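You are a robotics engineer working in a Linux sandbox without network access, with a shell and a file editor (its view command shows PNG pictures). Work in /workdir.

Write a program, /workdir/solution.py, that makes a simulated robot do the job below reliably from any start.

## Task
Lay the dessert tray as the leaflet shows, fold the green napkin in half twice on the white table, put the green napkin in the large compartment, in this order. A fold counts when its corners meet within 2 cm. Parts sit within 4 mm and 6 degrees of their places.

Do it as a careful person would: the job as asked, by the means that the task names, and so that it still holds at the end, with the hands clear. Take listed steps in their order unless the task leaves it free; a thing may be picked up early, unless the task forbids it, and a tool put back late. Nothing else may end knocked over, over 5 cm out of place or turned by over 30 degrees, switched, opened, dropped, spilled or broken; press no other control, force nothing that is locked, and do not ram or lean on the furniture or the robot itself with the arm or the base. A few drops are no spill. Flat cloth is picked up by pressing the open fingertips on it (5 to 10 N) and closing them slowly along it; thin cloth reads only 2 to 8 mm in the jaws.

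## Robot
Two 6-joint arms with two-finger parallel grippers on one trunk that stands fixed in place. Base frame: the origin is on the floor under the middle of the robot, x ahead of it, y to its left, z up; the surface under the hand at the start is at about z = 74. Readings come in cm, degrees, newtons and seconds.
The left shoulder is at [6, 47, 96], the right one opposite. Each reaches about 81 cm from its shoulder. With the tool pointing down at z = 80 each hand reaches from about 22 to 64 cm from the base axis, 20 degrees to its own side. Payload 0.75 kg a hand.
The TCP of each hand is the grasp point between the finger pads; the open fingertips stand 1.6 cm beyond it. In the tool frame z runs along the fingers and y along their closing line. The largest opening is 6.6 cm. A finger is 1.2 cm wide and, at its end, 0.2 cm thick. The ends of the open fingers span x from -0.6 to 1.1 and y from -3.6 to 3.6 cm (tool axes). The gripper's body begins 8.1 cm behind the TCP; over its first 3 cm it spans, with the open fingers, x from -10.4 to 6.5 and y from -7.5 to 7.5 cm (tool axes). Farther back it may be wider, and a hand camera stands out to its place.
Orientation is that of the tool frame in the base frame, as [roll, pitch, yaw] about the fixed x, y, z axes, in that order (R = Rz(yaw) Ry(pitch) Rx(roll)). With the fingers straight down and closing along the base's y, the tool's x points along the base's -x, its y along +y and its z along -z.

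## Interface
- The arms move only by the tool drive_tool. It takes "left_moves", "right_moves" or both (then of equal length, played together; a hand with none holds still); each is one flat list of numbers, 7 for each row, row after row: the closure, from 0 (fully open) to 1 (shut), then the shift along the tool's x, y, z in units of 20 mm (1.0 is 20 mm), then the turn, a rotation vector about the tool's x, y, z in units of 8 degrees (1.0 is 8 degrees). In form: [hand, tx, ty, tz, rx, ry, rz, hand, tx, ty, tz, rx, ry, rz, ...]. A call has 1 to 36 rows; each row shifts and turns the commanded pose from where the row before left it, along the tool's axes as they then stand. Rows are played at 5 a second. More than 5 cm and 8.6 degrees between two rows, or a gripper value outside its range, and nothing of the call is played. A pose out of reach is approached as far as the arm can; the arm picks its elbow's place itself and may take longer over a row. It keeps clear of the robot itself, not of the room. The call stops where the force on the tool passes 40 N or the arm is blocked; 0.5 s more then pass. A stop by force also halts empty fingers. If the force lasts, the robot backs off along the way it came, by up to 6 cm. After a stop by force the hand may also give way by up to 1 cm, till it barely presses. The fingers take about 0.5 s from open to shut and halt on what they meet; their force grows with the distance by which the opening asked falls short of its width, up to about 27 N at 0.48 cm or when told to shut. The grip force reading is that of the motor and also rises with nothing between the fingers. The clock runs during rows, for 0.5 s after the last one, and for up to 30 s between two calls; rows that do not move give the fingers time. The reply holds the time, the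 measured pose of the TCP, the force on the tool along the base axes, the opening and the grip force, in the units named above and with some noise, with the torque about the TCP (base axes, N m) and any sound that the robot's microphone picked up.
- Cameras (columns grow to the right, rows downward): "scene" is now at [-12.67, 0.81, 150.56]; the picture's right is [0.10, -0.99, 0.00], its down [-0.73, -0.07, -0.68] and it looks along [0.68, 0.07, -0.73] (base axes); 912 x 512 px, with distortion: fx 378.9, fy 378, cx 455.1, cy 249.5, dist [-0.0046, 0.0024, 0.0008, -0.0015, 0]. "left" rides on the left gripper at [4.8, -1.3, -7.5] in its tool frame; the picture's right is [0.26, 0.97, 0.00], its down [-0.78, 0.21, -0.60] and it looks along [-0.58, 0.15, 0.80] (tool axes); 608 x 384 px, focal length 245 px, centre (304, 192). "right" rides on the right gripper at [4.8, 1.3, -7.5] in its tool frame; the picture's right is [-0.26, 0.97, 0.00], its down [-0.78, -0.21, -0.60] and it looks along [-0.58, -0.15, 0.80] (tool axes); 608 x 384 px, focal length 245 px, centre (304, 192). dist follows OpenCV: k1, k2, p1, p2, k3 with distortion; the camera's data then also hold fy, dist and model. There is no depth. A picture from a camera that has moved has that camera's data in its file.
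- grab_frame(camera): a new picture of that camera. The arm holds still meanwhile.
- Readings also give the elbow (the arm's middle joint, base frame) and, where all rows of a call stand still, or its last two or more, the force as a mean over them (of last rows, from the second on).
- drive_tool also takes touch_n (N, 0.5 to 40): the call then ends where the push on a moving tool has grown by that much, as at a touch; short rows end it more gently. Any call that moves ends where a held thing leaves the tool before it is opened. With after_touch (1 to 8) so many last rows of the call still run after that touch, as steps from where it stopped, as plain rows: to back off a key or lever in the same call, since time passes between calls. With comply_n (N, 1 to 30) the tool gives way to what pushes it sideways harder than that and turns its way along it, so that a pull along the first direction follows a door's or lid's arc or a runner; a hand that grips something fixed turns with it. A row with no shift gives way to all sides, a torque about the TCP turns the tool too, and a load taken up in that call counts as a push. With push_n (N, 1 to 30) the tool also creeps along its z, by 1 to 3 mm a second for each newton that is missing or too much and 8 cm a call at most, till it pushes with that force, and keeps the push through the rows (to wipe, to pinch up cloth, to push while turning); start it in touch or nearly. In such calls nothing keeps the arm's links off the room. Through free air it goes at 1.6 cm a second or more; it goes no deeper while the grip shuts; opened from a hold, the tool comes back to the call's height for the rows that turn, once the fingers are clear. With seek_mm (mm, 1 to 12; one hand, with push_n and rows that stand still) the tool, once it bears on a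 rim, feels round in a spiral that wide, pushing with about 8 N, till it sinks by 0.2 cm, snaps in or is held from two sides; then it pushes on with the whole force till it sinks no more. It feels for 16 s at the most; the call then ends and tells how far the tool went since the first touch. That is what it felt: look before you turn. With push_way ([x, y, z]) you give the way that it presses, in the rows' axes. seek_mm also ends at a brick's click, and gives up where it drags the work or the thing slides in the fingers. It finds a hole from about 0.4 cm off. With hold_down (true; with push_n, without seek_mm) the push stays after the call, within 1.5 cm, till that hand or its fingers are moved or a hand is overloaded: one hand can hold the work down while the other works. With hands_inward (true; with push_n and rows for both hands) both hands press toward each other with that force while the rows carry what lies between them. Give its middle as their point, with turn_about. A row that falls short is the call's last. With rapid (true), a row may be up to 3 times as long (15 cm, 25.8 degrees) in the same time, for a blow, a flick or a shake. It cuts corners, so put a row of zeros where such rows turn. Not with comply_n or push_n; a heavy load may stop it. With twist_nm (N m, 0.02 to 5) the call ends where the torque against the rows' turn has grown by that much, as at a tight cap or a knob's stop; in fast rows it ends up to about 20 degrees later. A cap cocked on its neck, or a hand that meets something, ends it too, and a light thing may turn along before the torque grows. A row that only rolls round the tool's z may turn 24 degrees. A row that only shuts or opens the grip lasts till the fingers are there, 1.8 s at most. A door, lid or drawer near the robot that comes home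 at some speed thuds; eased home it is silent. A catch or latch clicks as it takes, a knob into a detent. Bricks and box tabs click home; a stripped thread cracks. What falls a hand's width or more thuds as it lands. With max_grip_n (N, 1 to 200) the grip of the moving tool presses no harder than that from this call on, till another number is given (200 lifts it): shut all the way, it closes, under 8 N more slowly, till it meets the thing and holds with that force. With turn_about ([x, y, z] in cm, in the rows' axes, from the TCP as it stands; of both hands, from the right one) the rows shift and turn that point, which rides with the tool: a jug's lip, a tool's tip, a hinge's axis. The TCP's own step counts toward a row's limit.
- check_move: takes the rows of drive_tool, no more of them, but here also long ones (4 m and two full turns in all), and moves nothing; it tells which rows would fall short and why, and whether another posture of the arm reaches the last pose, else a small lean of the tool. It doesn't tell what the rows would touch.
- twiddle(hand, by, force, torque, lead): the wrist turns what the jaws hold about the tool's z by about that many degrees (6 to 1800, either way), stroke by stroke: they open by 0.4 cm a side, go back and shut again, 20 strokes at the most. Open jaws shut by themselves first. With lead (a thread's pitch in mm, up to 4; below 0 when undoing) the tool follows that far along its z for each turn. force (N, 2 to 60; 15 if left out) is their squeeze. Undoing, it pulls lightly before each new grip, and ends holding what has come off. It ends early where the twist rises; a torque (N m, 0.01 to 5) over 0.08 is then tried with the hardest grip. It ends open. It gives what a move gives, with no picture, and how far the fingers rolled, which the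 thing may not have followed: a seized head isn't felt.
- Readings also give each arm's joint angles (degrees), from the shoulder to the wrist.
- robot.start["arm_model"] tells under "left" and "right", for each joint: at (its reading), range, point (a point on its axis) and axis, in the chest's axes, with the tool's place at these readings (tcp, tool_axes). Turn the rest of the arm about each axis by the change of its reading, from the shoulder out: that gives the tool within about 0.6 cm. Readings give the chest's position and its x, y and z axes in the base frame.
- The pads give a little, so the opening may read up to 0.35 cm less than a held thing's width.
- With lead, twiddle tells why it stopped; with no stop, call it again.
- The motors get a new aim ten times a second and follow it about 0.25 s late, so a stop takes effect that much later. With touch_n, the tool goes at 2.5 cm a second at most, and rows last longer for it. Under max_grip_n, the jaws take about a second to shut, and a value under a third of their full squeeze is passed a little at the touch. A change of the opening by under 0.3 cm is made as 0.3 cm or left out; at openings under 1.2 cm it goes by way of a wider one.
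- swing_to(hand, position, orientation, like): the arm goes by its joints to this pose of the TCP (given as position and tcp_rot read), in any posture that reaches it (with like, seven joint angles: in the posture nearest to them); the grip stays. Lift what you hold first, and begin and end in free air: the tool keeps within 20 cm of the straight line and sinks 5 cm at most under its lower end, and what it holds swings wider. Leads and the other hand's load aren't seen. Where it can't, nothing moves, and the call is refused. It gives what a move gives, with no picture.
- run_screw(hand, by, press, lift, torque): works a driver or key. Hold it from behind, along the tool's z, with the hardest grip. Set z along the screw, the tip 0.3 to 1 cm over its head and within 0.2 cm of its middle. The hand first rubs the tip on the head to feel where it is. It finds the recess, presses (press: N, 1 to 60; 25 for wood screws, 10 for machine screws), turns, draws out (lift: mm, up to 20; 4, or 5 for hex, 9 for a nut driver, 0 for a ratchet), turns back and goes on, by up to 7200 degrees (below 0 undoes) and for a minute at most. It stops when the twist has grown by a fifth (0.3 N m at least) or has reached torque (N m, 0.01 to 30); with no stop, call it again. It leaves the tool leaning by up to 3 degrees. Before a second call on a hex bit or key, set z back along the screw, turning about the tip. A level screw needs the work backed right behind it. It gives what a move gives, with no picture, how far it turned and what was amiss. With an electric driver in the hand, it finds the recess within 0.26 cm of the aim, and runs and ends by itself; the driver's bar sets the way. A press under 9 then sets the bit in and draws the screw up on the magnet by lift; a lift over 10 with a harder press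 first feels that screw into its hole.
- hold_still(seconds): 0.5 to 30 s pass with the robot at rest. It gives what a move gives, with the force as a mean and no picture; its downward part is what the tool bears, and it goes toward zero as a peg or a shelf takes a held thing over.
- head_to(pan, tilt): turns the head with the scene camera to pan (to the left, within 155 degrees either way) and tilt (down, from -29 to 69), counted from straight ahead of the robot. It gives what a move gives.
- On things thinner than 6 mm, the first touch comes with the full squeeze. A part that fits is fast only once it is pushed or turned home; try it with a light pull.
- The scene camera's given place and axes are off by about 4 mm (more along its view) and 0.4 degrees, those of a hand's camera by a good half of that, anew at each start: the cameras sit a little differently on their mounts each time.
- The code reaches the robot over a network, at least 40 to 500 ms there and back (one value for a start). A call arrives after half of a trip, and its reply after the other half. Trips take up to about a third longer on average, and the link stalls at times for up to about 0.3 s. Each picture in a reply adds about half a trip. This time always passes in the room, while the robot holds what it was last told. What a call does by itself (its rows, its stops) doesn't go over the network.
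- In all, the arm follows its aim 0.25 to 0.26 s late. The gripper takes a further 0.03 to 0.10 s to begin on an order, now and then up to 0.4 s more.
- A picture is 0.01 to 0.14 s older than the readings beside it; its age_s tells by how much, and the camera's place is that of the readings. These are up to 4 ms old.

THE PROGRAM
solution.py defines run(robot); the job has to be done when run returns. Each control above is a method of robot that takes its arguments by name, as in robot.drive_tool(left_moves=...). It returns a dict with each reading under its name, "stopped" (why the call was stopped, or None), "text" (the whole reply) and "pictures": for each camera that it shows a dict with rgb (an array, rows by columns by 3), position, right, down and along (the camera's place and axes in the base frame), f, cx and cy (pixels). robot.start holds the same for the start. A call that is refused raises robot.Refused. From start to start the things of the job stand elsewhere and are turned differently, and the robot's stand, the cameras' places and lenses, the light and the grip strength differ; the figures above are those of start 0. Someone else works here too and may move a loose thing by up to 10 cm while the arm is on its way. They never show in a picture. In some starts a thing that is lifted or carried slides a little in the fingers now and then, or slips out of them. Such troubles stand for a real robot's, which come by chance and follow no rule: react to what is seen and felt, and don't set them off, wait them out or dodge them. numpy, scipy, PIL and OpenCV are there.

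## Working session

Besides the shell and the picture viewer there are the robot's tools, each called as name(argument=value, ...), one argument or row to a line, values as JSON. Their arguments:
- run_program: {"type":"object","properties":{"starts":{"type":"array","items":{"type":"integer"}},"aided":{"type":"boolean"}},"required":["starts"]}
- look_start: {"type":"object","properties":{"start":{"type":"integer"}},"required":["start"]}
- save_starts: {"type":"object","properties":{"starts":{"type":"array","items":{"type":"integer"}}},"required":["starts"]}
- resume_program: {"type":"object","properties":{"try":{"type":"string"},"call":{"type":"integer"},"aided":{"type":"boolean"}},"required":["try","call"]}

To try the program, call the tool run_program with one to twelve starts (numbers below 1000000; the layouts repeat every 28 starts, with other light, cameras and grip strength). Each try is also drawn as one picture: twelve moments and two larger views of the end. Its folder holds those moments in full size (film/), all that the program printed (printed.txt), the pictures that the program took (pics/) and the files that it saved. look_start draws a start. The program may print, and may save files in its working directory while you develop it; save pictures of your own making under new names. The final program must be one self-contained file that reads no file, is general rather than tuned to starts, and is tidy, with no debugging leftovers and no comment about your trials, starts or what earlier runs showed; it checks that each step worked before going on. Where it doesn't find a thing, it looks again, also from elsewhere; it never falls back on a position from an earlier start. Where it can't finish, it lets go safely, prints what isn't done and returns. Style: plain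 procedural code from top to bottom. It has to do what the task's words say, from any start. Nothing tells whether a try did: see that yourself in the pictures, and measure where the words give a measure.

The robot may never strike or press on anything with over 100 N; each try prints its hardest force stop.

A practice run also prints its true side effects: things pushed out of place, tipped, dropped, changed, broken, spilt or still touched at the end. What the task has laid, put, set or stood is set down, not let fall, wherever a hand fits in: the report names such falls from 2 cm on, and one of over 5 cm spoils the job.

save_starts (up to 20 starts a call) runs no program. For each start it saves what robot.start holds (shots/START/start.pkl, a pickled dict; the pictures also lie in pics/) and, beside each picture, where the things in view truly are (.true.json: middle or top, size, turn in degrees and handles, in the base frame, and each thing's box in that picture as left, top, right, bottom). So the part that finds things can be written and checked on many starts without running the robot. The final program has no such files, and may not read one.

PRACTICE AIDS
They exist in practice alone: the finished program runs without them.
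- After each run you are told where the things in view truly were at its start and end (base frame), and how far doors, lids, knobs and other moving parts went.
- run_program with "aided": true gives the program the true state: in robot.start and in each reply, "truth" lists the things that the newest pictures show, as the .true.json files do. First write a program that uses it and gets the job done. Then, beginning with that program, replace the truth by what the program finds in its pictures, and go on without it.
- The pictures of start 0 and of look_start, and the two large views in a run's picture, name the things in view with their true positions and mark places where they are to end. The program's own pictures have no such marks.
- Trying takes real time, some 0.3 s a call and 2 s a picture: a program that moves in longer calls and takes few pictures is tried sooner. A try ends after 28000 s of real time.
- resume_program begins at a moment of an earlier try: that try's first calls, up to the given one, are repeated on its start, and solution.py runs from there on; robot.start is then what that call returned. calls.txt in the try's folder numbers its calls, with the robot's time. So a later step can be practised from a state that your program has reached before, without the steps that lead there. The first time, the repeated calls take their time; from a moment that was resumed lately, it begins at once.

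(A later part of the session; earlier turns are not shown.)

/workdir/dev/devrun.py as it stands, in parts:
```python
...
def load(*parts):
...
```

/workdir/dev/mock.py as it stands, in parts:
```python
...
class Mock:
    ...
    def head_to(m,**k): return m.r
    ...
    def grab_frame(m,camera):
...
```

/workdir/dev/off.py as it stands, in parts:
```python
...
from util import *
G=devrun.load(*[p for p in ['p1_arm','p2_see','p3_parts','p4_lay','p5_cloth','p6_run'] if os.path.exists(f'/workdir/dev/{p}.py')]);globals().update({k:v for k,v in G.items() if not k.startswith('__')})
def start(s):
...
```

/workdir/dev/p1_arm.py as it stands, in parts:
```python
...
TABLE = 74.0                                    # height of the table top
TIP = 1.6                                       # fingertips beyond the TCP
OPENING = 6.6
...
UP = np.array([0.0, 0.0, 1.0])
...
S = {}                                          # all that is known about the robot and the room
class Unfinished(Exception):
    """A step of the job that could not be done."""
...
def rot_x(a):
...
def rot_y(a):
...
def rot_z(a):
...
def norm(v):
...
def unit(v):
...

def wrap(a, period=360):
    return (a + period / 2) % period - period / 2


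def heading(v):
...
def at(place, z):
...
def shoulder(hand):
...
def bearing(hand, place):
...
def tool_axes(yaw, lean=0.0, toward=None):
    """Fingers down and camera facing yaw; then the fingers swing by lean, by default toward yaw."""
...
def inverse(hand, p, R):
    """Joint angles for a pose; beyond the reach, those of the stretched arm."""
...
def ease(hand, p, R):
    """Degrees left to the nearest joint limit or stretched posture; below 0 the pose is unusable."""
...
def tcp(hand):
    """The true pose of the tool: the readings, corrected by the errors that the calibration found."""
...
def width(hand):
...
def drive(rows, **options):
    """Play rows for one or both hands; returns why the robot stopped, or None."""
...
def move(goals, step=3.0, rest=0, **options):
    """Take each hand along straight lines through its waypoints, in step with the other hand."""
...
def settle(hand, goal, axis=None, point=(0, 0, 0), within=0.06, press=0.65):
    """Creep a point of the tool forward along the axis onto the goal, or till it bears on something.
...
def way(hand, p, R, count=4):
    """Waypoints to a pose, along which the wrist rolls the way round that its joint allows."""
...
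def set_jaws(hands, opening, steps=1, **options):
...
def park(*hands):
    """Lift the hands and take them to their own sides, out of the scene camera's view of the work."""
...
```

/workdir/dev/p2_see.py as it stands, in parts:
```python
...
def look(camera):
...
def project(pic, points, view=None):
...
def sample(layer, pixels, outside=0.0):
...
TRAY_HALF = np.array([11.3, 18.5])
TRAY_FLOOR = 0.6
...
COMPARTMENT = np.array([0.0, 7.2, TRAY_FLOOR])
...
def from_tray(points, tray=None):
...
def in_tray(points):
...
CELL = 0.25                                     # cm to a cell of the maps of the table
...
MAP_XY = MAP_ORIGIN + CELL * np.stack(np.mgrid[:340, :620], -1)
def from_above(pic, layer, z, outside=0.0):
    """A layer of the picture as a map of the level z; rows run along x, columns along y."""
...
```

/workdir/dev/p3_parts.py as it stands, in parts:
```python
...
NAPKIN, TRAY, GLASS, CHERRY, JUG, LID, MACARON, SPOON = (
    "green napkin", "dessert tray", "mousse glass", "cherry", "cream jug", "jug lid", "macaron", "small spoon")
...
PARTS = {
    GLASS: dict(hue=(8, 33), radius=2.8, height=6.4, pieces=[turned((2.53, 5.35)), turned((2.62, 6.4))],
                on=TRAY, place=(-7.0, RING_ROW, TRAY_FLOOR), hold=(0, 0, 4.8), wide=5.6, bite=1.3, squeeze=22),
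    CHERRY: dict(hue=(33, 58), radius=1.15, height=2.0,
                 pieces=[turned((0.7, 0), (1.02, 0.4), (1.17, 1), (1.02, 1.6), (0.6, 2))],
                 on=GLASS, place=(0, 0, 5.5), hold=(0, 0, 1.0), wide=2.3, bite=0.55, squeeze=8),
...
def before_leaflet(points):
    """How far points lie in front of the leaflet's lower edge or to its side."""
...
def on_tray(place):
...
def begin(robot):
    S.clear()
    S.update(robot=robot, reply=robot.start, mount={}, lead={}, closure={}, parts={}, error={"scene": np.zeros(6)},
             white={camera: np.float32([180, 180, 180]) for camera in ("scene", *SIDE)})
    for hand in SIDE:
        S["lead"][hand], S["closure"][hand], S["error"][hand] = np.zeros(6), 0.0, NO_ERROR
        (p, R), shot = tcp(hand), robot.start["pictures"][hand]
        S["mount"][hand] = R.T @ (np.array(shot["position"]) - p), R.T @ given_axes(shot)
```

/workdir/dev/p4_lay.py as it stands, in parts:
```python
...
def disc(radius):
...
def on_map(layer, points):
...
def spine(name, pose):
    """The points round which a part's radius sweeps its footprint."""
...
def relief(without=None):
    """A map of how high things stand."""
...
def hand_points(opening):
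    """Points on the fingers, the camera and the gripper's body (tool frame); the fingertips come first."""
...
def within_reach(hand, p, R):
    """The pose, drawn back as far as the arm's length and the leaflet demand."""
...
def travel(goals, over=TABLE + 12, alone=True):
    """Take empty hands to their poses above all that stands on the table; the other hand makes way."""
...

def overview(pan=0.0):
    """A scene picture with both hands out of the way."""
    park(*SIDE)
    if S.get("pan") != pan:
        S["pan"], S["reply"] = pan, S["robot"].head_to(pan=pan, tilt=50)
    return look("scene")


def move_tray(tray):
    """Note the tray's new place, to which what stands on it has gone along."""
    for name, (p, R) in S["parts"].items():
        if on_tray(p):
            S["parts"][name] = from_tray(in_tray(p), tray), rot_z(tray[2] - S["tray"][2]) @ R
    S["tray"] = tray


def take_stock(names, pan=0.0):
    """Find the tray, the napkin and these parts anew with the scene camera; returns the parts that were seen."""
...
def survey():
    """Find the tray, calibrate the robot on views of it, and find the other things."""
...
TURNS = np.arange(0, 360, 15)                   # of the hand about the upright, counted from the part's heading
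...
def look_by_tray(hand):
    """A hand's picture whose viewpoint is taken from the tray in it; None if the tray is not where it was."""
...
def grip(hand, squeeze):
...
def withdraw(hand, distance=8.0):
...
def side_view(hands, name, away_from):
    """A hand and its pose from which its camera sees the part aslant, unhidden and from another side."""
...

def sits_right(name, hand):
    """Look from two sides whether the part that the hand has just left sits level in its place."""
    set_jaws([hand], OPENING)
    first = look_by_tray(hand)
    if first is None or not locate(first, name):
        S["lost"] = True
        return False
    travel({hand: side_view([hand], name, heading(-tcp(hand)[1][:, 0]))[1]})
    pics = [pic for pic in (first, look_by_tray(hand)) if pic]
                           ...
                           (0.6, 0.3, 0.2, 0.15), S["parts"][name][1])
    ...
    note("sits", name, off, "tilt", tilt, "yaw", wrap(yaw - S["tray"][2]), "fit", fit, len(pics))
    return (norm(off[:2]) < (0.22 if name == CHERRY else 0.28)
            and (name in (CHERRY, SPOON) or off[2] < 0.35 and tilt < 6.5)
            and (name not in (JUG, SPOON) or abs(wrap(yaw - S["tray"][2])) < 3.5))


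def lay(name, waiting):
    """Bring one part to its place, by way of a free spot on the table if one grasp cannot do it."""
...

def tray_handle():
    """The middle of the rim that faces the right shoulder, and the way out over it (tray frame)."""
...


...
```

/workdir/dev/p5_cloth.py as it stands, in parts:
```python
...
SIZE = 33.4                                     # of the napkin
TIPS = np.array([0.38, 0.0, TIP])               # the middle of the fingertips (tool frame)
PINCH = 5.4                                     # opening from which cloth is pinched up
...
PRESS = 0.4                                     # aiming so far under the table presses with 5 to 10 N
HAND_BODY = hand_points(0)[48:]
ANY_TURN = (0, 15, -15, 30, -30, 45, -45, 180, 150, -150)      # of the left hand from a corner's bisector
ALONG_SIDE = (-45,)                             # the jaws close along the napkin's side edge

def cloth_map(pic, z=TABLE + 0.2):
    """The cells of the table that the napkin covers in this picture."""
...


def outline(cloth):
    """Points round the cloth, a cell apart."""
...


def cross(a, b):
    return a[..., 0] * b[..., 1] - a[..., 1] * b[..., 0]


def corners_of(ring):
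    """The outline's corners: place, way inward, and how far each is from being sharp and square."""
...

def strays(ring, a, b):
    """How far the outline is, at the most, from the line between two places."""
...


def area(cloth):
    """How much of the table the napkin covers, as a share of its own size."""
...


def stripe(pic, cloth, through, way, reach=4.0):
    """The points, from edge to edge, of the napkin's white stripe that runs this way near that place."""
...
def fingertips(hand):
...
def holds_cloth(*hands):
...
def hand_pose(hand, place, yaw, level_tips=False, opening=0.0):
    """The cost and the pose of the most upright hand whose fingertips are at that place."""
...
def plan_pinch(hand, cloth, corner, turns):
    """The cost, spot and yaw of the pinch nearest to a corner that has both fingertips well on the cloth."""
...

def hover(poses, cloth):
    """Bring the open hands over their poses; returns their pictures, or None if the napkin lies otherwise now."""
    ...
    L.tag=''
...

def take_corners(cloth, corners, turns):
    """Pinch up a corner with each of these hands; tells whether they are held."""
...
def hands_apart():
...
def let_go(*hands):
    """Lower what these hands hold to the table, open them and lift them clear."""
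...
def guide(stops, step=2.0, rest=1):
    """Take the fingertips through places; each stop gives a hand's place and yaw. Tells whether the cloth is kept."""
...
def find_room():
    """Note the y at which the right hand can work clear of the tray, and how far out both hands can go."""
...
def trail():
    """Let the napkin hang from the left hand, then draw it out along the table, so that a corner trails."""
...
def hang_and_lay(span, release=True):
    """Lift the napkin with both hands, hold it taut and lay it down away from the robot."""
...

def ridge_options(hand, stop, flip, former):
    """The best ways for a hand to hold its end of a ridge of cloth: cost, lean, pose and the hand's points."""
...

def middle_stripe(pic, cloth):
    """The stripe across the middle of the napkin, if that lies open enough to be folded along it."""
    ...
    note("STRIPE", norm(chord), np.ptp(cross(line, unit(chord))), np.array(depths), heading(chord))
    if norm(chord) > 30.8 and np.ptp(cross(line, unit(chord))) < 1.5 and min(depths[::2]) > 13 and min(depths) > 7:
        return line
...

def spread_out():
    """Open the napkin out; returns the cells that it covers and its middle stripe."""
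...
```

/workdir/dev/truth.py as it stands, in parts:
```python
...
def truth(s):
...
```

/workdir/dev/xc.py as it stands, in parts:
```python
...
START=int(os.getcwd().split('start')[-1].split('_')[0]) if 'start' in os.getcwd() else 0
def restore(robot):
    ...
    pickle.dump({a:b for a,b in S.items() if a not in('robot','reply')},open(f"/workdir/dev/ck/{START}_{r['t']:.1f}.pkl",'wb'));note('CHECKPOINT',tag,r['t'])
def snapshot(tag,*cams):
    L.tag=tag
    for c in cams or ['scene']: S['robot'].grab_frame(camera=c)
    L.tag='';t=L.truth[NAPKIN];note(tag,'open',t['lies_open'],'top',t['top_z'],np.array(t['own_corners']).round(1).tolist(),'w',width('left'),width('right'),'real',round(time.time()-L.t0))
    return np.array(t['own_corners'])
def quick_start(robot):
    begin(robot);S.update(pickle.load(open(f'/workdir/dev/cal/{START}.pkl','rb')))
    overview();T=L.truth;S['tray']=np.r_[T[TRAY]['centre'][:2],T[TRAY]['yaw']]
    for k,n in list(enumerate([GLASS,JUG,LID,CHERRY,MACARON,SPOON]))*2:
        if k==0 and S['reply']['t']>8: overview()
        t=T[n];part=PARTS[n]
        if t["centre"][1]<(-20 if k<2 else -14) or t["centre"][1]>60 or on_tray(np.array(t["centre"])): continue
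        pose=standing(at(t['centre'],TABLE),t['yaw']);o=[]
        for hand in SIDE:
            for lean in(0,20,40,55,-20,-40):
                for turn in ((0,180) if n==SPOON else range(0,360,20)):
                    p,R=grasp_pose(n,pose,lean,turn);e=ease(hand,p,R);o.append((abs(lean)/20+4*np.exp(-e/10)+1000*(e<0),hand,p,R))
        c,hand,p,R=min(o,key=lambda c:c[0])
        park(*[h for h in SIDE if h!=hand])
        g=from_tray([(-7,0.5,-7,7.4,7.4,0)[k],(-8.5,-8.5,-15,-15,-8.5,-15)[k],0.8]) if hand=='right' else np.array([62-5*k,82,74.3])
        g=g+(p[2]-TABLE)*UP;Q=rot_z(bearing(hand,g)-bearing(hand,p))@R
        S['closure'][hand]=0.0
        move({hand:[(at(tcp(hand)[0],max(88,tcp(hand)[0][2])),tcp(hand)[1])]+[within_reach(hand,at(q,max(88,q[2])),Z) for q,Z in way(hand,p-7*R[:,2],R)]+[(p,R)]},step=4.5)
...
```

View /workdir/dev/a.png

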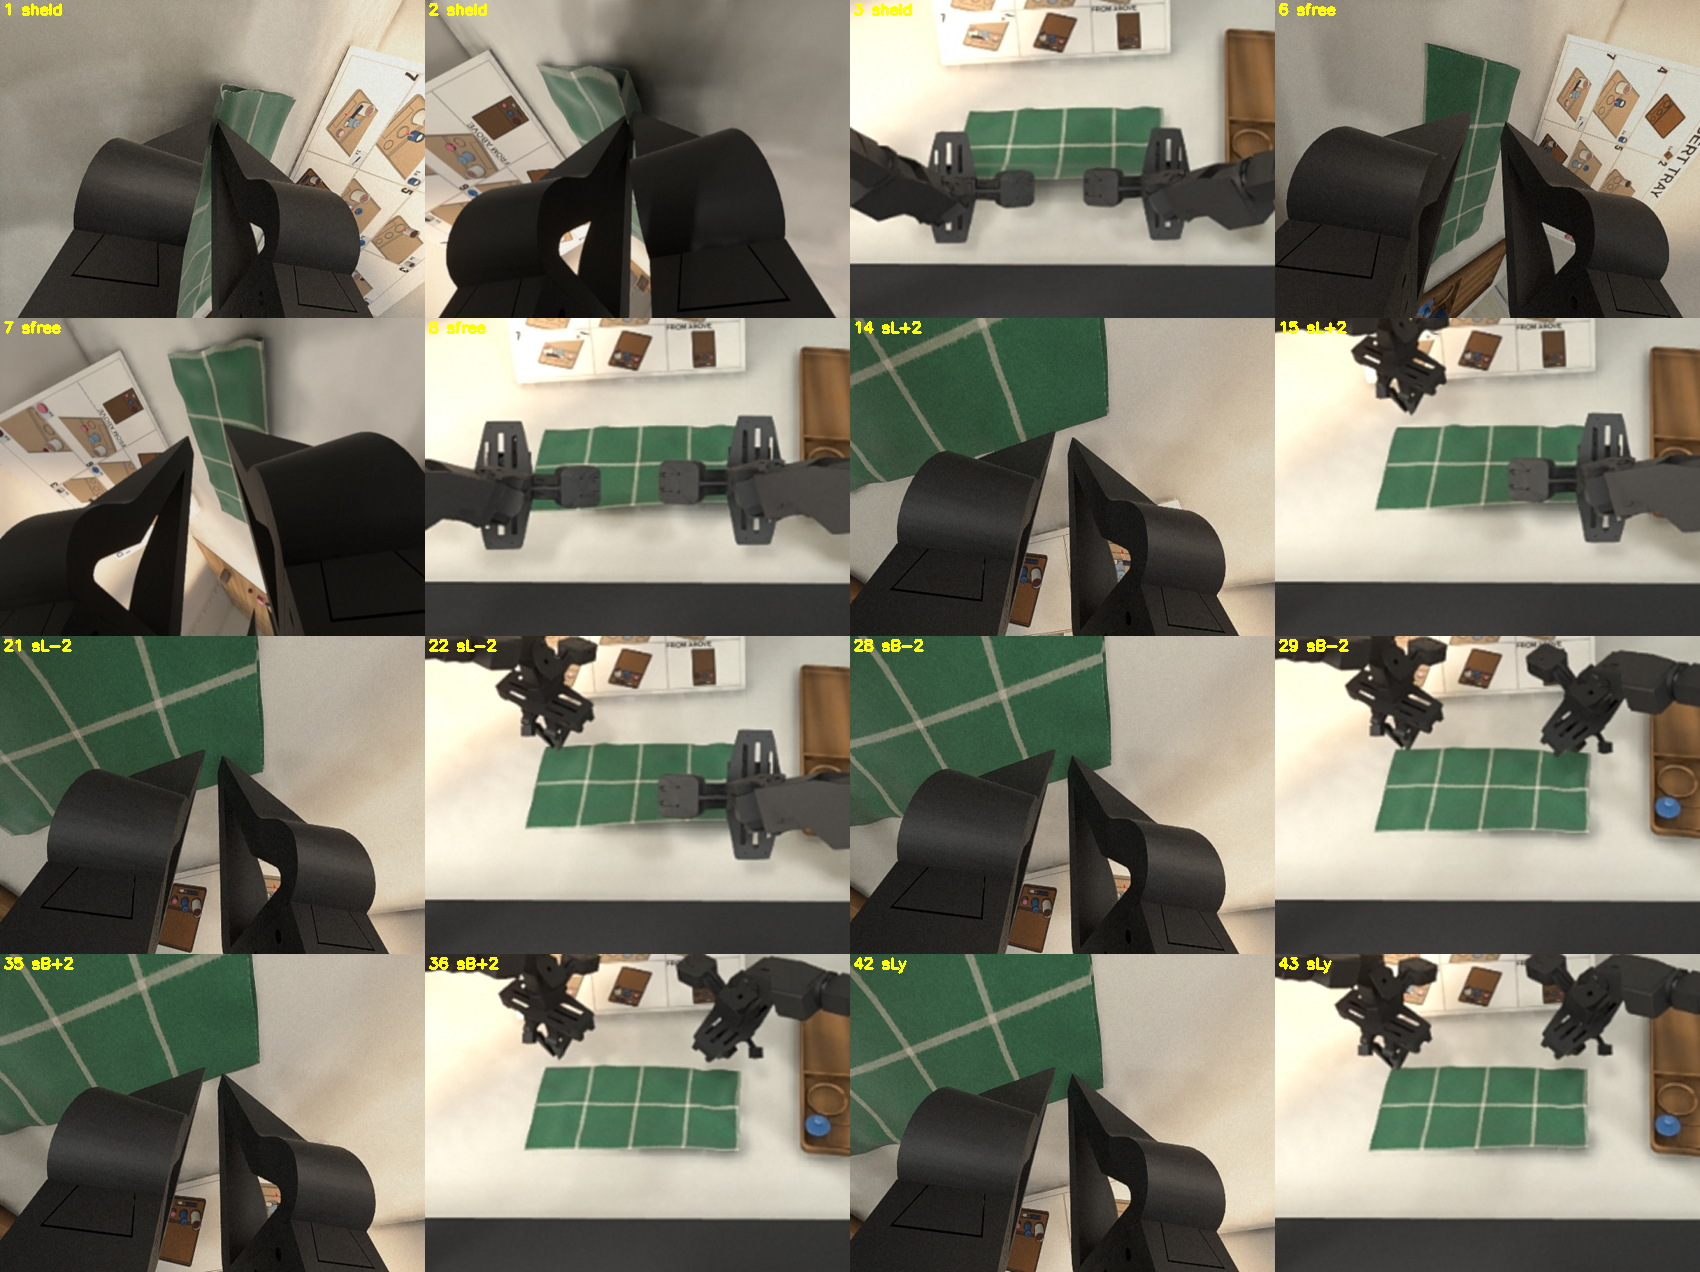

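```bash
cd /workdir/dev; cat rep.py; mkdir -p bak; cp p*.py bak/; python - <<'EOF'
import re
s=open('p4_lay.py').read()
s=s[:s.index('def tray_handle():')]
s=s.replace("def sits_right(name, hand):","def sits_right(name, hand, leeway=1.0):")
s=s.replace('''    return (norm(off[:2]) < (0.22 if name == CHERRY else 0.28)
            and (name in (CHERRY, SPOON) or off[2] < 0.35 and tilt < 6.5)
            and (name not in (JUG, SPOON) or abs(wrap(yaw - S["tray"][2])) < 3.5))''','''    return (norm(off[:2]) < leeway * (0.24 if name == CHERRY else 0.28)
            and (name in (CHERRY, SPOON) or off[2] < leeway * 0.35 and tilt < leeway * 6.5)
            and (name not in (JUG, SPOON) or abs(wrap(yaw - S["tray"][2])) < leeway * 3.5))''')
s+='''def still_sits(name):
    """Tells whether a part that was laid earlier is still in its place."""
    for side in (0, 60):
        travel({"right": side_view(["right"], name, side)[1]})
        if sits_right(name, "right", 1.6):
            return True
        if S.pop("lost", False):
            take_stock([name])
    return False


# ---------------------------------------------------------------- sliding the tray

HANDLES = np.array([(0, -18.1, 0.9), (0, 18.1, 0.9), (10.9, 3, 0.9), (-10.9, 3, 0.9)])      # on the rim


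def tray_pose(middle, yaw):
    """The tray's place and heading when the middle of its large compartment is there."""
    return np.r_[middle[:2] - (rot_z(yaw) @ COMPARTMENT)[:2], yaw]


def plan_slide(shift, turn):
    """The right hand's poses along the way; held at the spoon's end, the tray turns about its large compartment."""
    stages = [tray_pose(from_tray(COMPARTMENT) + t * shift, S["tray"][2] + t * turn) for t in np.linspace(0, 1, 9)]
    top, plans = cv2.dilate(relief(without=NAPKIN), disc(0.5)), []
    for handle, side in itertools.product(HANDLES, (0, 180)):
        poses = [(from_tray(handle, tray) + TIP * UP, tool_axes(tray[2] + side + 90 * (handle[0] != 0))) for tray in stages]
        spare, body = min(ease("right", *pose) for pose in poses), poses[0][0] + hand_points(2.8)[24:] @ poses[0][1].T
        wrench = abs(cross(rot_z(S["tray"][2]) @ handle, shift)) / 10 + abs(turn) / 3 * (handle[1] > 0)
        blocked = spare < 0 or (body[:, 2] < on_map(top, body)).any()
        plans.append((wrench + 10 * np.exp(-spare / 10) + 1000 * blocked, poses))
    cost, poses = min(plans, key=lambda plan: plan[0])
    if cost >= 1000:
        raise Unfinished("the tray cannot be taken by its rim")
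    return poses


def slide_tray(goal, within=2.0, degrees=10):
    """Take the tray by its rim and slide it along the table till it is that near to the goal."""
    for _ in range(7):
        shift, turn = from_tray(COMPARTMENT, goal) - from_tray(COMPARTMENT), wrap(goal[2] - S["tray"][2])
        note("TRAY", S["tray"], "goal", goal)
        if norm(goal[:2] - S["tray"][:2]) < within and abs(turn) < degrees:
            return
        (p, R), *route = plan_slide(shift, turn)
        before = from_tray(HANDLES)
        travel({"right": (p + 6 * UP, R)})
        set_jaws(["right"], 2.8)
        if look_by_tray("right") is not None and norm(from_tray(HANDLES) - before).max() < 0.8:
            move({"right": [(p + 1.2 * UP, R)]}, step=1.0, rest=1)
            if settle("right", p, within=0.2) < 0.45:
                grip("right", 25)
            if 0.2 < width("right") < 2:
                move({"right": route}, step=0.6, rest=1)
            set_jaws(["right"], 2.8, max_grip_n=200)
            withdraw("right")
        take_stock([])
    raise Unfinished("the tray could not be slid to where it is needed")


def tray_for_laying():
    """Where the tray has to be, and can be, for an upright hand to reach all its places."""
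    out = max(np.array([(1, 0, 0), (-1, 0, 0), (0, 1, 0), (0, -1, 0)]), key=lambda out: out @ in_tray(shoulder("right")))
    others = np.vstack([spine(name, pose) for name, pose in S["parts"].items()] + [UP])
    places = np.array([np.add(part["place"], part["hold"]) for part in PARTS.values() if part["on"] == TRAY])
    for pull in range(13):
        farthest = norm((from_tray(places + pull * out) - shoulder("right"))[:, :2]).max()
        ahead = abs(in_tray(others) - (pull + 3) * out)[:, :2] < TRAY_HALF + 1.5
        if farthest < (57 if pull else 61) or ahead.all(1).any():
            break
    return at(from_tray(pull * out), S["tray"][2])


def tray_for_napkin(home):
    """The place nearest to its own where the tray has its large compartment open to the left and in reach."""
    (x, y, _), yaw = from_tray(COMPARTMENT, home), home[2]
    if abs(wrap(yaw)) > 135:
        yaw = -92.0
    elif abs(wrap(yaw, 90)) > 20:
        yaw -= wrap(yaw, 90)
    near = max(49, S["edge"] + 25) if wrap(yaw) < -45 else 45
    far = min(58, 40 + before_leaflet(np.linspace([50, -22], [50, 0])).min())
    return tray_pose(np.array([np.clip(x, near, max(near, far)), min(y, -29.0)]), yaw)
'''
open('p4_lay.py','w').write(s)

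s=open('p1_arm.py').read()
s=s.replace('''def wrap(a, period''','''def cross(a, b):
    return a[..., 0] * b[..., 1] - a[..., 1] * b[..., 0]


def wrap(a, period''')
open('p1_arm.py','w').write(s)

s=open('p5_cloth.py').read()
s=s.replace('''def cross(a, b):
    return a[..., 0] * b[..., 1] - a[..., 1] * b[..., 0]


''','')
def cut(s,a,b,new=''):
    i=s.index(a);j=s.index(b,i) if b else len(s);return s[:i]+new+s[j:]
s=cut(s,'def strays','def area')
s=cut(s,'def cloth_map','def outline','''def green_map(pic, z=TABLE + 0.2):
    green = from_above(pic, pic["green"] * (pic["fingers"] == 0), z) > 0.12
    return cv2.morphologyEx(np.uint8(green), cv2.MORPH_CLOSE, disc(0.75)) > 0


def cloth_map(pic, z=TABLE + 0.2):
    """The cells of the table that the napkin covers in this picture."""
    labels = ndimage.label(green_map(pic, z))[0]
    return ndimage.binary_fill_holes(labels == 1 + np.bincount(labels.ravel(), minlength=2)[1:].argmax())


def find_napkin(z=TABLE + 0.2):
    """A scene picture with the empty hands out of the way, and the cells that the napkin covers in it."""
    park(*[hand for hand in SIDE if not holds_cloth(hand)])
    for pan in (0.0, 25.0, -25.0):
        turn_head(pan)
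        L.tag='state'
        pic = look("scene")
        L.tag=''
        cloth = cloth_map(pic, z)
        if area(cloth) > 0.02:
            return pic, cloth
    raise Unfinished("the napkin is nowhere to be seen")


''')
s=cut(s,'def hover','def take_corners','''def hover(poses, cloth, opening=PINCH):
    """Bring the open hands over their poses; returns their pictures, or None if the napkin lies otherwise now."""
    for hand in poses:
        S["closure"][hand] = 1 - opening / OPENING
    travel({hand: within_reach(hand, p + 4.5 * UP - R[:, 2], R) for hand, (p, R) in poses.items()}, alone=False)
    L.tag='above'
    pics = {hand: look(hand) for hand in poses}
    L.tag=''
    for hand, pic in pics.items():
        tips = poses[hand][0] + poses[hand][1] @ TIPS
        shown = (from_above(pic, pic["fingers"], tips[2], 1) == 0) & (norm(MAP_XY - tips[:2]) < 12)
        differ = (green_map(pic, tips[2] + 0.2) != cloth) & shown
        note("differ", CELL * ndimage.distance_transform_edt(differ).max())
        if cv2.erode(np.uint8(differ), disc(2.75)).any():
            return None
    return pics


def press_on(poses, depth=PRESS, exact=False):
    """Press the fingertips on the cloth."""
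    move({hand: [(p + (1.2 if exact else 0.8) * UP, R)] for hand, (p, R) in poses.items()}, step=1.2, rest=1)
    for hand, (p, R) in poses.items() if exact else []:
        settle(hand, p + 0.7 * UP, -UP, within=0.1, press=1.4)
    free = {hand: S["reply"][hand + "_force"][2] for hand in poses}
    move({hand: [(p - depth * UP, R)] for hand, (p, R) in poses.items()}, step=0.5, rest=1)
    for _ in range(2):
        light = [hand for hand in poses if S["reply"][hand + "_force"][2] - free[hand] < 5]
        if light:
            drive({hand: [np.r_[S["closure"][hand], -0.2 * UP @ poses[hand][1], 0, 0, 0]] for hand in light})
    [note("press", hand, "lean", int(np.degrees(np.arcsin(-R[2, 0]))), "f", S["reply"][hand + "_force"][2] - free[hand], (fingertips(hand) - p - R @ TIPS) @ rot_z(heading(-R[:, 0]))) for hand, (p, R) in poses.items()]


def lift(hands, height):
    move({hand: [(tcp(hand)[0] + height * UP, tcp(hand)[1])] for hand in hands}, step=1.2)


def pinch(poses):
    """Press the open fingertips on the cloth and close them along it; tells whether it is held."""
    press_on(poses)
    if set_jaws(poses, 0, 4):
        set_jaws(poses, 0)
    lift(poses, 2.4)
    return holds_cloth(*poses)


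''')
s=cut(s,'def ridge_options','def middle_stripe')
s=s.replace("min(depths) > 7:","min(depths) > 10.5:")
s=cut(s,'def spread_out',None,'''def fetch(cloth):
    """Bring the napkin to the middle of the table with the hand that reaches it better."""
    depth = CELL * ndimage.distance_transform_edt(cloth)
    spots = [at(spot, TABLE + TRAY_FLOOR * on_tray(at(spot, 0))) for spot in MAP_XY[depth > min(3.5, 0.7 * depth.max())]]
    plans = [(*hand_pose(hand, spot, bearing(hand, spot), True, OPENING), hand)
             for hand in SIDE for spot in spots[::1 + len(spots) // 40]]
    cost, pose, hand = min(plans, key=lambda plan: plan[0])
    if cost >= 1000:
        raise Unfinished("the napkin is out of reach")
    if hover({hand: pose}, cloth) and pinch({hand: pose}):
        there = np.array([S["edge"] + 16, 14.0 - 4 * SIDE[hand]])
        guide([{hand: (at(place, TABLE + z), bearing(hand, place))}
               for place, z in ((fingertips(hand), 14), (at(pose[0], 0) * [0.9, 1, 1], 38), (there, 38), (there, 4))], 3.0)
    let_go(hand)


def take_next_corner(cloth, corners):
    """With the napkin held, take a further corner and lay the napkin down by both; tells whether that went well.

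    The right hand takes the corner farthest from the left one; then the left hand changes to a corner next to that.
    """
    both = holds_cloth(*SIDE)
    hand, other, turns = ("left", "right", ALONG_SIDE) if both else ("right", "left", ANY_TURN)
    costs = []
    for corner in corners:
        far = norm(corner["place"] - fingertips(other)[:2])
        costs.append((abs(far - 28) if both else -far) / 2 + abs(corner["angle"] - 90) / 10 + 2 * corner["blunt"]
                     + plan_pinch(hand, cloth, corner, turns)[0] / 2)
    if min(costs, default=100) >= 100 or area(cloth) > 0.52:
        return False
    if both:
        let_go(hand)
    return (take_corners(cloth, {hand: corners[np.argmin(costs)]}, turns)
            and hang_and_lay(min(hands_apart() + 2, 30 if both else 39), release=both))


def spread_out():
    """Open the napkin out; returns the cells that it covers and its middle stripe."""
    to_beat = 0.58
    for _ in range(40):
        held = [hand for hand in SIDE if holds_cloth(hand)]
        pic, cloth = find_napkin()
        ring = outline(cloth)
        corners = [corner for corner in corners_of(ring)
                   if all(norm(corner["place"] - fingertips(hand)[:2]) > 12 for hand in held)]
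        note("STATE", S["reply"]["t"], held, area(cloth), [(c['place'].round().tolist(), int(c['angle'])) for c in corners])
        if held:
            if not take_next_corner(cloth, corners):
                let_go(*SIDE)
            continue
        line = middle_stripe(pic, cloth)
        if line is not None:
            return cloth, line
        near = {hand: {"place": ring[(ring @ [1, -SIDE[hand]]).argmin()], "inward": unit(np.array([1, -SIDE[hand]]))}
                for hand in SIDE}
        if (area(cloth) > to_beat and 24 < norm(near["left"]["place"] - near["right"]["place"]) < 36
                and all(plan_pinch(hand, cloth, near[hand], ALONG_SIDE)[0] < 100 for hand in SIDE)):
            to_beat = max(area(cloth) - 0.02, to_beat + 0.1)
            if not (take_corners(cloth, near, ALONG_SIDE) and hang_and_lay(np.clip(hands_apart() + 2, 26, 30.3))):
                let_go(*SIDE)
            continue
        to_beat = 0.5
        tips = corners + [{"place": p, "inward": unit(ring.mean(0) - p)} for p in ring[::20]]
        costs = [plan_pinch("left", cloth, tip, ANY_TURN)[0] - norm(tip["place"] - ring.mean(0)) for tip in tips]
        if min(costs) > 100:
            fetch(cloth)
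        elif not (take_corners(cloth, {"left": tips[np.argmin(costs)]}, ANY_TURN) and trail()):
            let_go("left")
    raise Unfinished("the napkin could not be spread out")
''')
open('p5_cloth.py','w').write(s)

s=open('p4_lay.py').read()
s=cut(s,'def overview','def move_tray','''def turn_head(pan):
    if S.get("pan") != pan:
        S["pan"], S["reply"] = pan, S["robot"].head_to(pan=pan, tilt=50)


def overview(pan=0.0):
    """A scene picture with both hands out of the way."""
    park(*SIDE)
    turn_head(pan)
    return look("scene")


''')
open('p4_lay.py','w').write(s)
s=open('p3_parts.py').read().replace("closure={}, parts={}, error={\"scene\": np.zeros(6)},\n             white","closure={}, twist={}, parts={},\n             error={\"scene\": np.zeros(6)}, white")
open('p3_parts.py','w').write(s)
EOF
cat > p6_fold.py <<'EOF'
# ---------------------------------------------------------------- folding the napkin

SPAN = 30.0                                     # between the hands that hold the first fold
OVERLAP = {"left": 0.6, "right": -0.1}          # of the upper half; the second fold draws it back by as much
# How the first fold is laid down: share of the way still to go, height, roll of the hands.
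LAYING = [(1, 17, 8), (0.96, 15, 12), (0.8, 13.9, 20), (0.59, 13.1, 28), (0.43, 11.8, 36), (0.26, 9, 40), (0.09, 5, 40),
          (0, 1.5, 40)]
# How the left end is swung over: slant of the hinge, angle round it, distance from the middle, roll of the hand.
SWING = [(45, 45, 15, 25), (42, 90, 15, 0), (32, 120, 15, 0), (22, 135, 15, 0), (12, 147, 15, 0), (4, 160, 15, 15),
         (0, 172, 15.2, 30), (-0.5, 180, 15.3, 35)]


def ridge_poses(hand, stops):
    """The poses with which a hand takes its end of a ridge through stops (middle, way, length, roll), or None."""
    poses, former, inward = [], None, -90 * SIDE[hand]
    for middle, along, span, wish in stops:
        options = []
        for lean, roll in itertools.product(range(-16, 49, 8), range(-50, 51, 10) if poses else [0]):
            F = rot_z(along - 90) @ rot_y(-roll)
            R = F @ tool_axes(inward, lean)
            p = middle + SIDE[hand] * span / 2 * F[:, 1] - R @ TIPS + 0.47 * abs(np.sin(np.radians(lean))) * UP
            spare, body = ease(hand, p, R), p + HAND_BODY @ R.T
            if spare > 0 and (body[:, 2] > on_map(S["relief"], body) + 0.5).all():
                cost = (lean / 40) ** 2 + ((roll - wish) / 25) ** 2 + 4 * np.exp(-spare / 8)
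                options.append((cost + (((lean - former) / 20) ** 2 if poses else 0), lean, (p, R)))
        if not options:
            return None
        _, former, pose = min(options, key=lambda option: option[0])
        poses.append(pose)
    return poses


def stripe_offset(pic, place, along, reach):
    """How far beyond that place, seen from the robot, a stripe runs across; NaN if there is no cloth."""
    line = (stripe(pic, green_map(pic), place, along, reach) - place) @ rot_z(along - 90)[:2, :2]
    offsets = line[abs(line[:, 1]) < 1.0, 0]
    return np.median(offsets) if len(offsets) else np.nan


def pinch_middle(aims, along):
    """Pinch up the napkin till the stripes beside the fingers show as much cloth beyond them as before them."""
    out, again = rot_z(along - 90)[:, 0], list(SIDE)
    for allowed in (0.45, 0.55, 0.7, 0.85, 1.0):
        press_on({hand: aims[hand] for hand in again}, PRESS + 0.15, exact=True)
        set_jaws(again, 0, 4)
        for hand in list(again):
            L.tag='pinched'
            pic, tips = look(hand), fingertips(hand)
            L.tag=''
            both = [stripe_offset(pic, (tips + side * (SIZE / 4 - PINCH / 2) * out)[:2], along, 3.25) for side in (1, -1)]
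            excess = sum(both) - OVERLAP[hand]
            note("EVEN", hand, np.array(both), "excess", excess, "w", width(hand))
            if abs(excess) < allowed and 0.05 < width(hand) < 0.6:
                again.remove(hand)
            aims[hand] = aims[hand][0] + np.clip(np.nan_to_num(excess) / 2, -1.5, 1.5) * out, aims[hand][1]
        if not again:
            return True
        set_jaws(again, PINCH, 4)
        lift(again, 1.2)
    return False


def fold_once(cloth, line):
    """Lift the napkin by its middle stripe till the halves hang together, and lay them down on their side.

    Both hands keep hold of the fold, which ends nearest to the robot. Tells whether that went well.
    """
    spots = {hand: line[abs(norm(line - line[end]) - 1.5).argmin()] for hand, end in (("left", -1), ("right", 0))}
    middle, chord = (spots["left"] + spots["right"]) / 2, spots["left"] - spots["right"]
    along, end = heading(chord), np.array([max(35, S["edge"] + 5), max(12, S["lane"] + SPAN / 2)])
    stops = [(at(middle, TABLE), along, norm(chord), 0),
             (at(0.8 * middle + 0.2 * (end + [19, 0]), TABLE + 13), 0.8 * along + 18, SPAN, 0)]
    stops += [(at(end + [share * min(23, S["far"] - end[0]), 0], TABLE + z), 90, SPAN, roll) for share, z, roll in LAYING]
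    poses = {hand: ridge_poses(hand, stops) for hand in SIDE}
    note("FOLD", middle, norm(chord), along, S["far"], S["lane"], [bool(p) for p in poses.values()])
    pics = all(poses.values()) and hover({hand: poses[hand][0] for hand in SIDE}, cloth)
    offsets = {hand: stripe_offset(pics[hand], spots[hand], along, 2.5) if pics else np.nan for hand in SIDE}
    if np.isnan(sum(offsets.values())):
        return False
    if not pinch_middle({hand: (poses[hand][0][0] + offsets[hand] * rot_z(along - 90)[:, 0], poses[hand][0][1])
                         for hand in SIDE}, along):
        return False
    lift(SIDE, 2.4)
    for leg, rest in ((slice(1, 3), 5), (slice(3, None), 1)):
        if holds_cloth(*SIDE):
            move({hand: poses[hand][leg] for hand in SIDE}, step=1.5, rest=rest)
    snapshot('strip', 'left', 'right', 'scene')
    return holds_cloth(*SIDE) and strip_is_even()


def strip_is_even():
    """Tells whether the open edges of the folded napkin lie straight, a quarter's length beyond the top stripe."""
    pic, cloth = find_napkin()
    middle = (fingertips("left") + fingertips("right"))[:2] / 2
    line = stripe(pic, cloth, middle + [6, 0], 90, 3.0) - middle
    line = line[abs(line[:, 1]) < 11]
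    if len(line) < 100:
        return False
    ys = np.linspace(-14.5, 14.5, 15)
    ends = np.array([CELL * np.flatnonzero(on_map(cloth, middle + [0, y] + np.outer(np.arange(90), [CELL, 0]))).max(initial=0)
                     for y in ys])
    beyond = ends - np.polyval(np.polyfit(line[:, 1], line[:, 0], 1), ys)
    note("STRIP", ends[[0, 7, -1]], beyond.round(1))
    return 6.8 < beyond.min() and beyond.max() < 10.2 and abs(ends[0] - ends[-1]) < 2.0


def swing_pose(middle, slant, angle, distance, roll):
    hinge = rot_z(slant) @ rot_x(angle) @ rot_z(-slant)
    tips = at(middle, TABLE) + distance * hinge @ rot_z(80)[:, 0]
    tips[2] = max(tips[2], TABLE + 1.2)
    for lag in range(0, 90, 5):                 # the wrist cannot roll quite as far as the cloth turns
        R = rot_y(-roll) @ tool_axes(heading(-hinge[:, 1]) + lag, 10 * (slant < 44), bearing("left", tips))
        if -120 < inverse("left", tips - R @ TIPS, R)[5] < 163:
            break
    return tips - R @ TIPS, R


def slip_off(hand, away):
    """Open the hand a little and draw it back off the fold."""
    set_jaws([hand], 2.0, 2)
    p, R = tcp(hand)
    move({hand: [(p - 5 * R[:, 2] - [1, 0, 0], R), (p - 6 * R[:, 2] + away, R)]}, step=2.0)


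def fold_again():
    """Let go of the folded napkin's right end and swing its left end over onto it."""
    middle = (fingertips("left") + fingertips("right"))[:2] / 2 - [2.2, 0]
    slip_off("right", [0, -22, 12])
    move({"left": [swing_pose(middle, *stop) for stop in SWING]}, step=1.5)
    slip_off("left", [0, 0, 8])
    snapshot('square', 'left', 'scene')


def square_of(cloth):
    """The middle, the sides, the heading and the fullness of the smallest rectangle round the cloth."""
    middle, sides, yaw = cv2.minAreaRect(np.float32(MAP_XY[cloth]))
    sides = np.array(sides[::-1] if round(yaw / 90) % 2 else sides)
    return np.array(middle), sides, yaw - 90 * round(yaw / 90), cloth.sum() * CELL ** 2 / np.prod(sides + CELL)


def is_folded(cloth):
    _, sides, _, fullness = square_of(cloth)
    note("SQUARE", *square_of(cloth))
    return 14.5 < sides.min() and sides.max() < 18.8 and fullness > 0.85


# ---------------------------------------------------------------- putting the napkin on the tray

TRAILING = 13.0                                 # drawn by its edge, the napkin pivots this far behind the fingers


def sweep_jaws(closure, shift, count):
    """Work the right hand's jaws while the hand shifts by half as much, so that one finger stays in place."""
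    step = shift / count @ tcp("right")[1] / 2
    rows = [np.r_[c, step, 0, 0, 0] for c in np.linspace(S["closure"]["right"], closure, count + 1)[1:]]
    S["closure"]["right"] = closure
    drive({"right": rows + [[closure, 0, 0, 0, 0, 0, 0]] * 3})


def gather(cloth, bite):
    """Pin the folded napkin with one finger and push its near edge up against it with the other.

    Tells whether all the layers are held: none is left lying under the lifted fingers.
    """
    middle, sides, yaw, _ = square_of(cloth)
    inward, aside = rot_z(yaw).T[:2]
    pin = at(middle, TABLE) + (bite - sides[0] / 2) * inward
    cost, (p, R) = hand_pose("right", pin - OPENING / 2 * inward, yaw - 90, True, OPENING)
    if cost >= 1000 or not hover({"right": (p, R)}, cloth, OPENING):
        return False
    press_on({"right": (p, R)}, 2 * PRESS)
    sweep_jaws(1, OPENING / 2 * inward, 12)
    p = p + OPENING / 2 * inward
    move({"right": [(p + 4.5 * UP + 0.5 * inward, R)]}, step=1.2, rest=2)
    L.tag='gathered'
    pic = look("right")
    L.tag=''
    under = np.array([pin - out * inward + side * aside for out in np.linspace(1, 3, 9) for side in np.linspace(-2, 4, 13)])
    left_lying = np.mean(sample(pic["green"] * (pic["fingers"] == 0), project(pic, under + 0.5 * UP)) > 0.12)
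    note("GATHER", bite, "w", width("right"), "left lying", left_lying)
    if holds_cloth("right") and left_lying < 0.25:
        return True
    move({"right": [(p + 1.3 * UP - 0.5 * inward, R)]}, step=1.2)
    sweep_jaws(0, -OPENING / 2 * inward, 4)
    return False


def tow(yaw):
    """Draw the gathered napkin round and into the large compartment, with its front lifted over the rim."""
    pivot = fingertips("right")[:2] + TRAILING * rot_z(yaw)[:2, 0]
    entry = rot_z(270 + np.clip(wrap(S["tray"][2], 90), -8, 10))[:2, 0]
    start, end = pivot - [0, 2.3], from_tray(COMPARTMENT)[:2] - 7.5 * entry
    bend, length = end - 0.4 * norm(end - start) * entry, norm(end - start)
    first = heading(bend - start) % 360
    stops = [(pivot + t * (start - pivot), 180 + yaw + t * (first - 180 - yaw), 1.0) for t in np.linspace(0, 1, 8)]
    for t in np.r_[np.linspace(0, 1 - 5 / length, int(length / 2))[1:], 1 - 1 / length, 1]:
        a, b = start + t * (bend - start), bend + t * (end - bend)
        stops.append((a + t * (b - a), heading(b - a), np.interp((1 - t) * length, (0, 1, 5, 19, 23), (3, 6, 9, 9, 1))))
    note("TOW", pivot, end, first)
    guide([{"right": (at(place + (TRAILING - 0.55 * max(0, z - 2)) * rot_z(ahead)[:2, 0], TABLE + z), ahead + 90)}
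           for place, ahead, z in stops], 1.2)
    snapshot('towed', 'right', 'scene')
    set_jaws(["right"], 4.0, 3)
    lift(["right"], 6)


def nudge(cloth, place, shift):
    """Press on the folded napkin in the compartment and slide it as a whole."""
    plans = [hand_pose("right", at(place, TABLE + TRAY_FLOOR + 0.3), S["tray"][2] + turn, True, OPENING) for turn in TURNS[::6]]
    cost, (p, R) = min(plans, key=lambda plan: plan[0])
    if cost < 1000 and hover({"right": (p, R)}, cloth):
        move({"right": [(p + UP, R), (p - 0.2 * UP, R), (p - 0.2 * UP + shift, R), (p + 3 * UP + shift, R)]}, step=0.6)


def stow():
    """Bring the folded napkin into the large compartment; tells whether it lies there, still folded."""
    for bite in 3 * (4.6, 4.2, 5.0, 3.9, 5.3):
        take_stock([])
        _, cloth = find_napkin()
        if not on_tray(at(MAP_XY[cloth].mean(0), 0)):
            if not is_folded(cloth):
                return False
            slide_tray(S["berth"], 3.0)
            if gather(cloth, bite):
                tow(square_of(cloth)[2])
            continue
        _, cloth = find_napkin(TABLE + TRAY_FLOOR + 0.4)
        snapshot('stowed')
        points = in_tray(np.c_[MAP_XY[cloth], np.zeros(cloth.sum())])[:, :2] - COMPARTMENT[:2]
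        note("INSIDE", points.min(0), points.max(0))
        if not is_folded(cloth) or abs(points).max() < 10.6:
            return is_folded(cloth)
        off = rot_z(S["tray"][2]) @ at((points.min(0) + points.max(0)) / 2, 0)
        nudge(cloth, from_tray(COMPARTMENT) + off - 3 * unit(off), -off)
    return False


def do_napkin():
    find_room()
    for _ in range(8):
        if fold_once(*spread_out()):
            fold_again()
            if stow():
                return
        else:
            let_go(*SIDE)
    raise Unfinished("the napkin does not lie neatly folded in the large compartment")


# ---------------------------------------------------------------- the job

def do_job():
    survey()
    home, names = S["tray"], list(PARTS)
    slide_tray(tray_for_laying())
    for k, name in enumerate(names):
        lay(name, names[k:])
    set_jaws(SIDE, OPENING, max_grip_n=200)
    take_stock([])
    snapshot('laid')
    S["berth"] = tray_for_napkin(home)
    unturned = tray_pose(from_tray(COMPARTMENT, S["berth"]), home[2])
    slide_tray(unturned)
    slide_tray(S["berth"], 3.0)
    do_napkin()
    slide_tray(unturned, 8.0)
    slide_tray(home, 3.5)
    for k, name in enumerate(names):
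        if not still_sits(name):
            lay(name, names[k:])
    park(*SIDE)


def give_up():
    """Set down whatever the hands hold, and take them clear."""
    for hand in SIDE:
        if S["closure"][hand] == 1:
            p, R = tcp(hand)
            move({hand: [(at(p, TABLE + TIP + 0.5), R)]}, step=0.4, touch_n=8)
            set_jaws([hand], min(width(hand) + 1.5, OPENING))
            lift([hand], 8)
    park(*SIDE)


def run(robot):
    begin(robot)
    try:
        do_job()
    except (Unfinished, robot.Refused) as trouble:
        print("Not done:", trouble)
        give_up()
EOF
python - <<'EOF'
s=open('/workdir/dev/xc.py').read()
i=s.index('def snapshot');j=s.index('def quick_start')
s=s[:i]+'''def snapshot(tag,*cams):
    L.tag=tag
    for c in cams or ['scene']: S['robot'].grab_frame(camera=c)
    L.tag=''
    if NAPKIN not in L.truth: return
    t=L.truth[NAPKIN];C=np.array(t['own_corners']);D=norm(C[:,None]-C)
    if tag=='laid': result()
    elif tag=='strip':
        o=C[:,1].argsort();note('##',tag,'t',S['reply']['t'],'open',t['lies_open'],'R',(C[o[1]]-C[o[0]]).round(1),'L',(C[o[3]]-C[o[2]]).round(1),o)
    else: note('##',tag,'t',S['reply']['t'],'open',t['lies_open'],'gap',D.max(),'K',C.mean(0).round(1),(C-C.mean(0)).round(1).tolist(),'real',round(time.time()-L.t0))
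    return C
def result():
    T=L.truth;t=T[TRAY];o=[]
    for n in PARTS:
        m=PARTS[n]['on'] if PARTS[n]['on']!=TRAY else n;e=(np.array(T[n]['centre'])-t['centre'])[:2]@rot_z(t['yaw'])[:2,:2]-PARTS[m]['place'][:2]
        o+=[n[-3:],'%.0f,%.0f'%tuple(e*10),*(['y%d'%wrap(T[n]['yaw']-t['yaw'])] if n in(JUG,SPOON) else []),*(['TILT',T[n]['tilt']] if T[n]['tilt'] else [])]
    note('## parts t',S['reply']['t'],*o)
def from_log(robot,run):
    log=pickle.load(open(f'/workdir/runs/{run}/log.pkl','rb'));t=robot.start['t']
    e=min((e for e in log if e[0]=='pic'),key=lambda e:abs(e[4]['t']-t));print('from log',e[3]['n'],e[4]['t'],t)
    S.update(pickle.loads(e[3]['S']));S.update(robot=robot,reply=robot.start if 'left_position' in robot.start else e[4]);S.setdefault('twist',{})
'''+s[j:]
open('/workdir/dev/xc.py','w').write(s)
s=open('/workdir/dev/off.py').read().replace("'p6_run'","'p6_fold'")+"G['L']=types.SimpleNamespace(tag='',n='')\n"
open('/workdir/dev/off.py','w').write(s)
EOF
cat > y1.py <<'EOF'
def main(robot):
    if START==4:
        from_log(robot,'012_start4');take_stock([]);home=S['tray'];result()
        S["berth"] = tray_for_napkin(home)
        unturned = tray_pose(from_tray(COMPARTMENT, S["berth"]), home[2])
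        slide_tray(unturned);slide_tray(S["berth"], 3.0);snapshot('laid');slide_tray(unturned, 8.0);slide_tray(home, 3.5);snapshot('laid')
        for n in PARTS: note(n,still_sits(n))
        result()
    else:
        restore(robot);S['berth']=S['tray'];note(tray_for_napkin(S['tray']));find_room()
        note(fold_once(*spread_out()));fold_again();note(stow())
EOF
python use.py y1; sed -n 13,48p p2_see.py
```

```text
def rep(f,*pairs):
    s=open(f).read()
    for a,b in zip(pairs[::2],pairs[1::2]):
        if isinstance(a,tuple):
            i=s.index(a[0]);j=s.index(a[1],i+1) if a[1] else len(s);s=s[:i]+b+s[j:]
        else:
            assert a in s,a;s=s.replace(a,b)
    open(f,'w').write(s)
ok ['p1_arm', 'p2_see', 'p3_parts', 'p4_lay', 'p5_cloth', 'p6_fold', 'xc', 'y1']
def prepare(camera, shot):
    """A picture without distortion and colour cast, in which the table's brightness is about 1."""
    lens = np.array([[shot["f"], 0, shot["cx"] - 0.5], [0, shot.get("fy", shot["f"]), shot["cy"] - 0.5],
                     [0, 0, 1]])
    rgb = np.asarray(shot["rgb"], np.float32)
    if shot.get("dist") is not None:
        maps = cv2.initUndistortRectifyMap(lens, np.array(shot["dist"], float), None, lens,
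                                           rgb.shape[1::-1], cv2.CV_32FC1)
        rgb = np.clip(cv2.remap(rgb, *maps, cv2.INTER_CUBIC, borderMode=cv2.BORDER_REPLICATE), 0, 255)
    rgb = cv2.GaussianBlur(rgb, (0, 0), 0.7)
    some = rgb[::4, ::4].reshape(-1, 3)
    pale = some[(some.min(1) > 0.62 * some.max(1)) & (some[:, 1] > 80) & (some.max(1) < 250)]
    if len(pale) > 300:
        S["white"][camera] = np.median(pale[pale[:, 1] >= np.median(pale[:, 1])], axis=0)
    rgb = rgb / S["white"][camera]
    red, green, blue = np.moveaxis(np.log(rgb + 0.06), 2, 0)
    pic = {"camera": camera, "lens": lens, "rgb": rgb, "light": rgb @ np.float32([0.3, 0.6, 0.1]),
           "warm": red - blue, "rosy": red + blue - 2 * green, "green": green - np.maximum(red, blue - 0.1),
           "given": (np.array(shot["position"], float), given_axes(shot))}
    pic["vivid"], pic["hue"] = cv2.cartToPolar(pic["warm"], pic["rosy"], angleInDegrees=True)
    pic["wood"] = ((pic["warm"] > 0.2) & (green - blue > 0.07) & (pic["light"] < 0.45 + pic["warm"])).astype(np.float32)
    pic["fingers"] = np.zeros(rgb.shape[:2], np.float32)
    if camera in SIDE:
        offset, turn = S["mount"][camera]
        R = pic["given"][1] @ turn.T
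        pic["joints"], pic["gap"] = inverse(camera, pic["given"][0] - R @ offset, R), width(camera)
        for side in (-1, 1):
            (a, a2), (b, b2) = project(pic, finger_edges(pic, side), mount(camera, S["error"][camera]))
            wedge = np.int32([a + 900 * unit(a2 - a), a, b, b + 900 * unit(b2 - b)])
            cv2.fillPoly(pic["fingers"], [wedge], 1.0)
            cv2.line(pic["fingers"], np.int32(a + 165 * unit(a2 - a)).tolist(), wedge[0].tolist(), 1.0, 60)
        pic["fingers"] = cv2.dilate(pic["fingers"], np.ones((5, 5)))
    pic["eye"] = eye(pic, S["error"][camera])
    return pic
```

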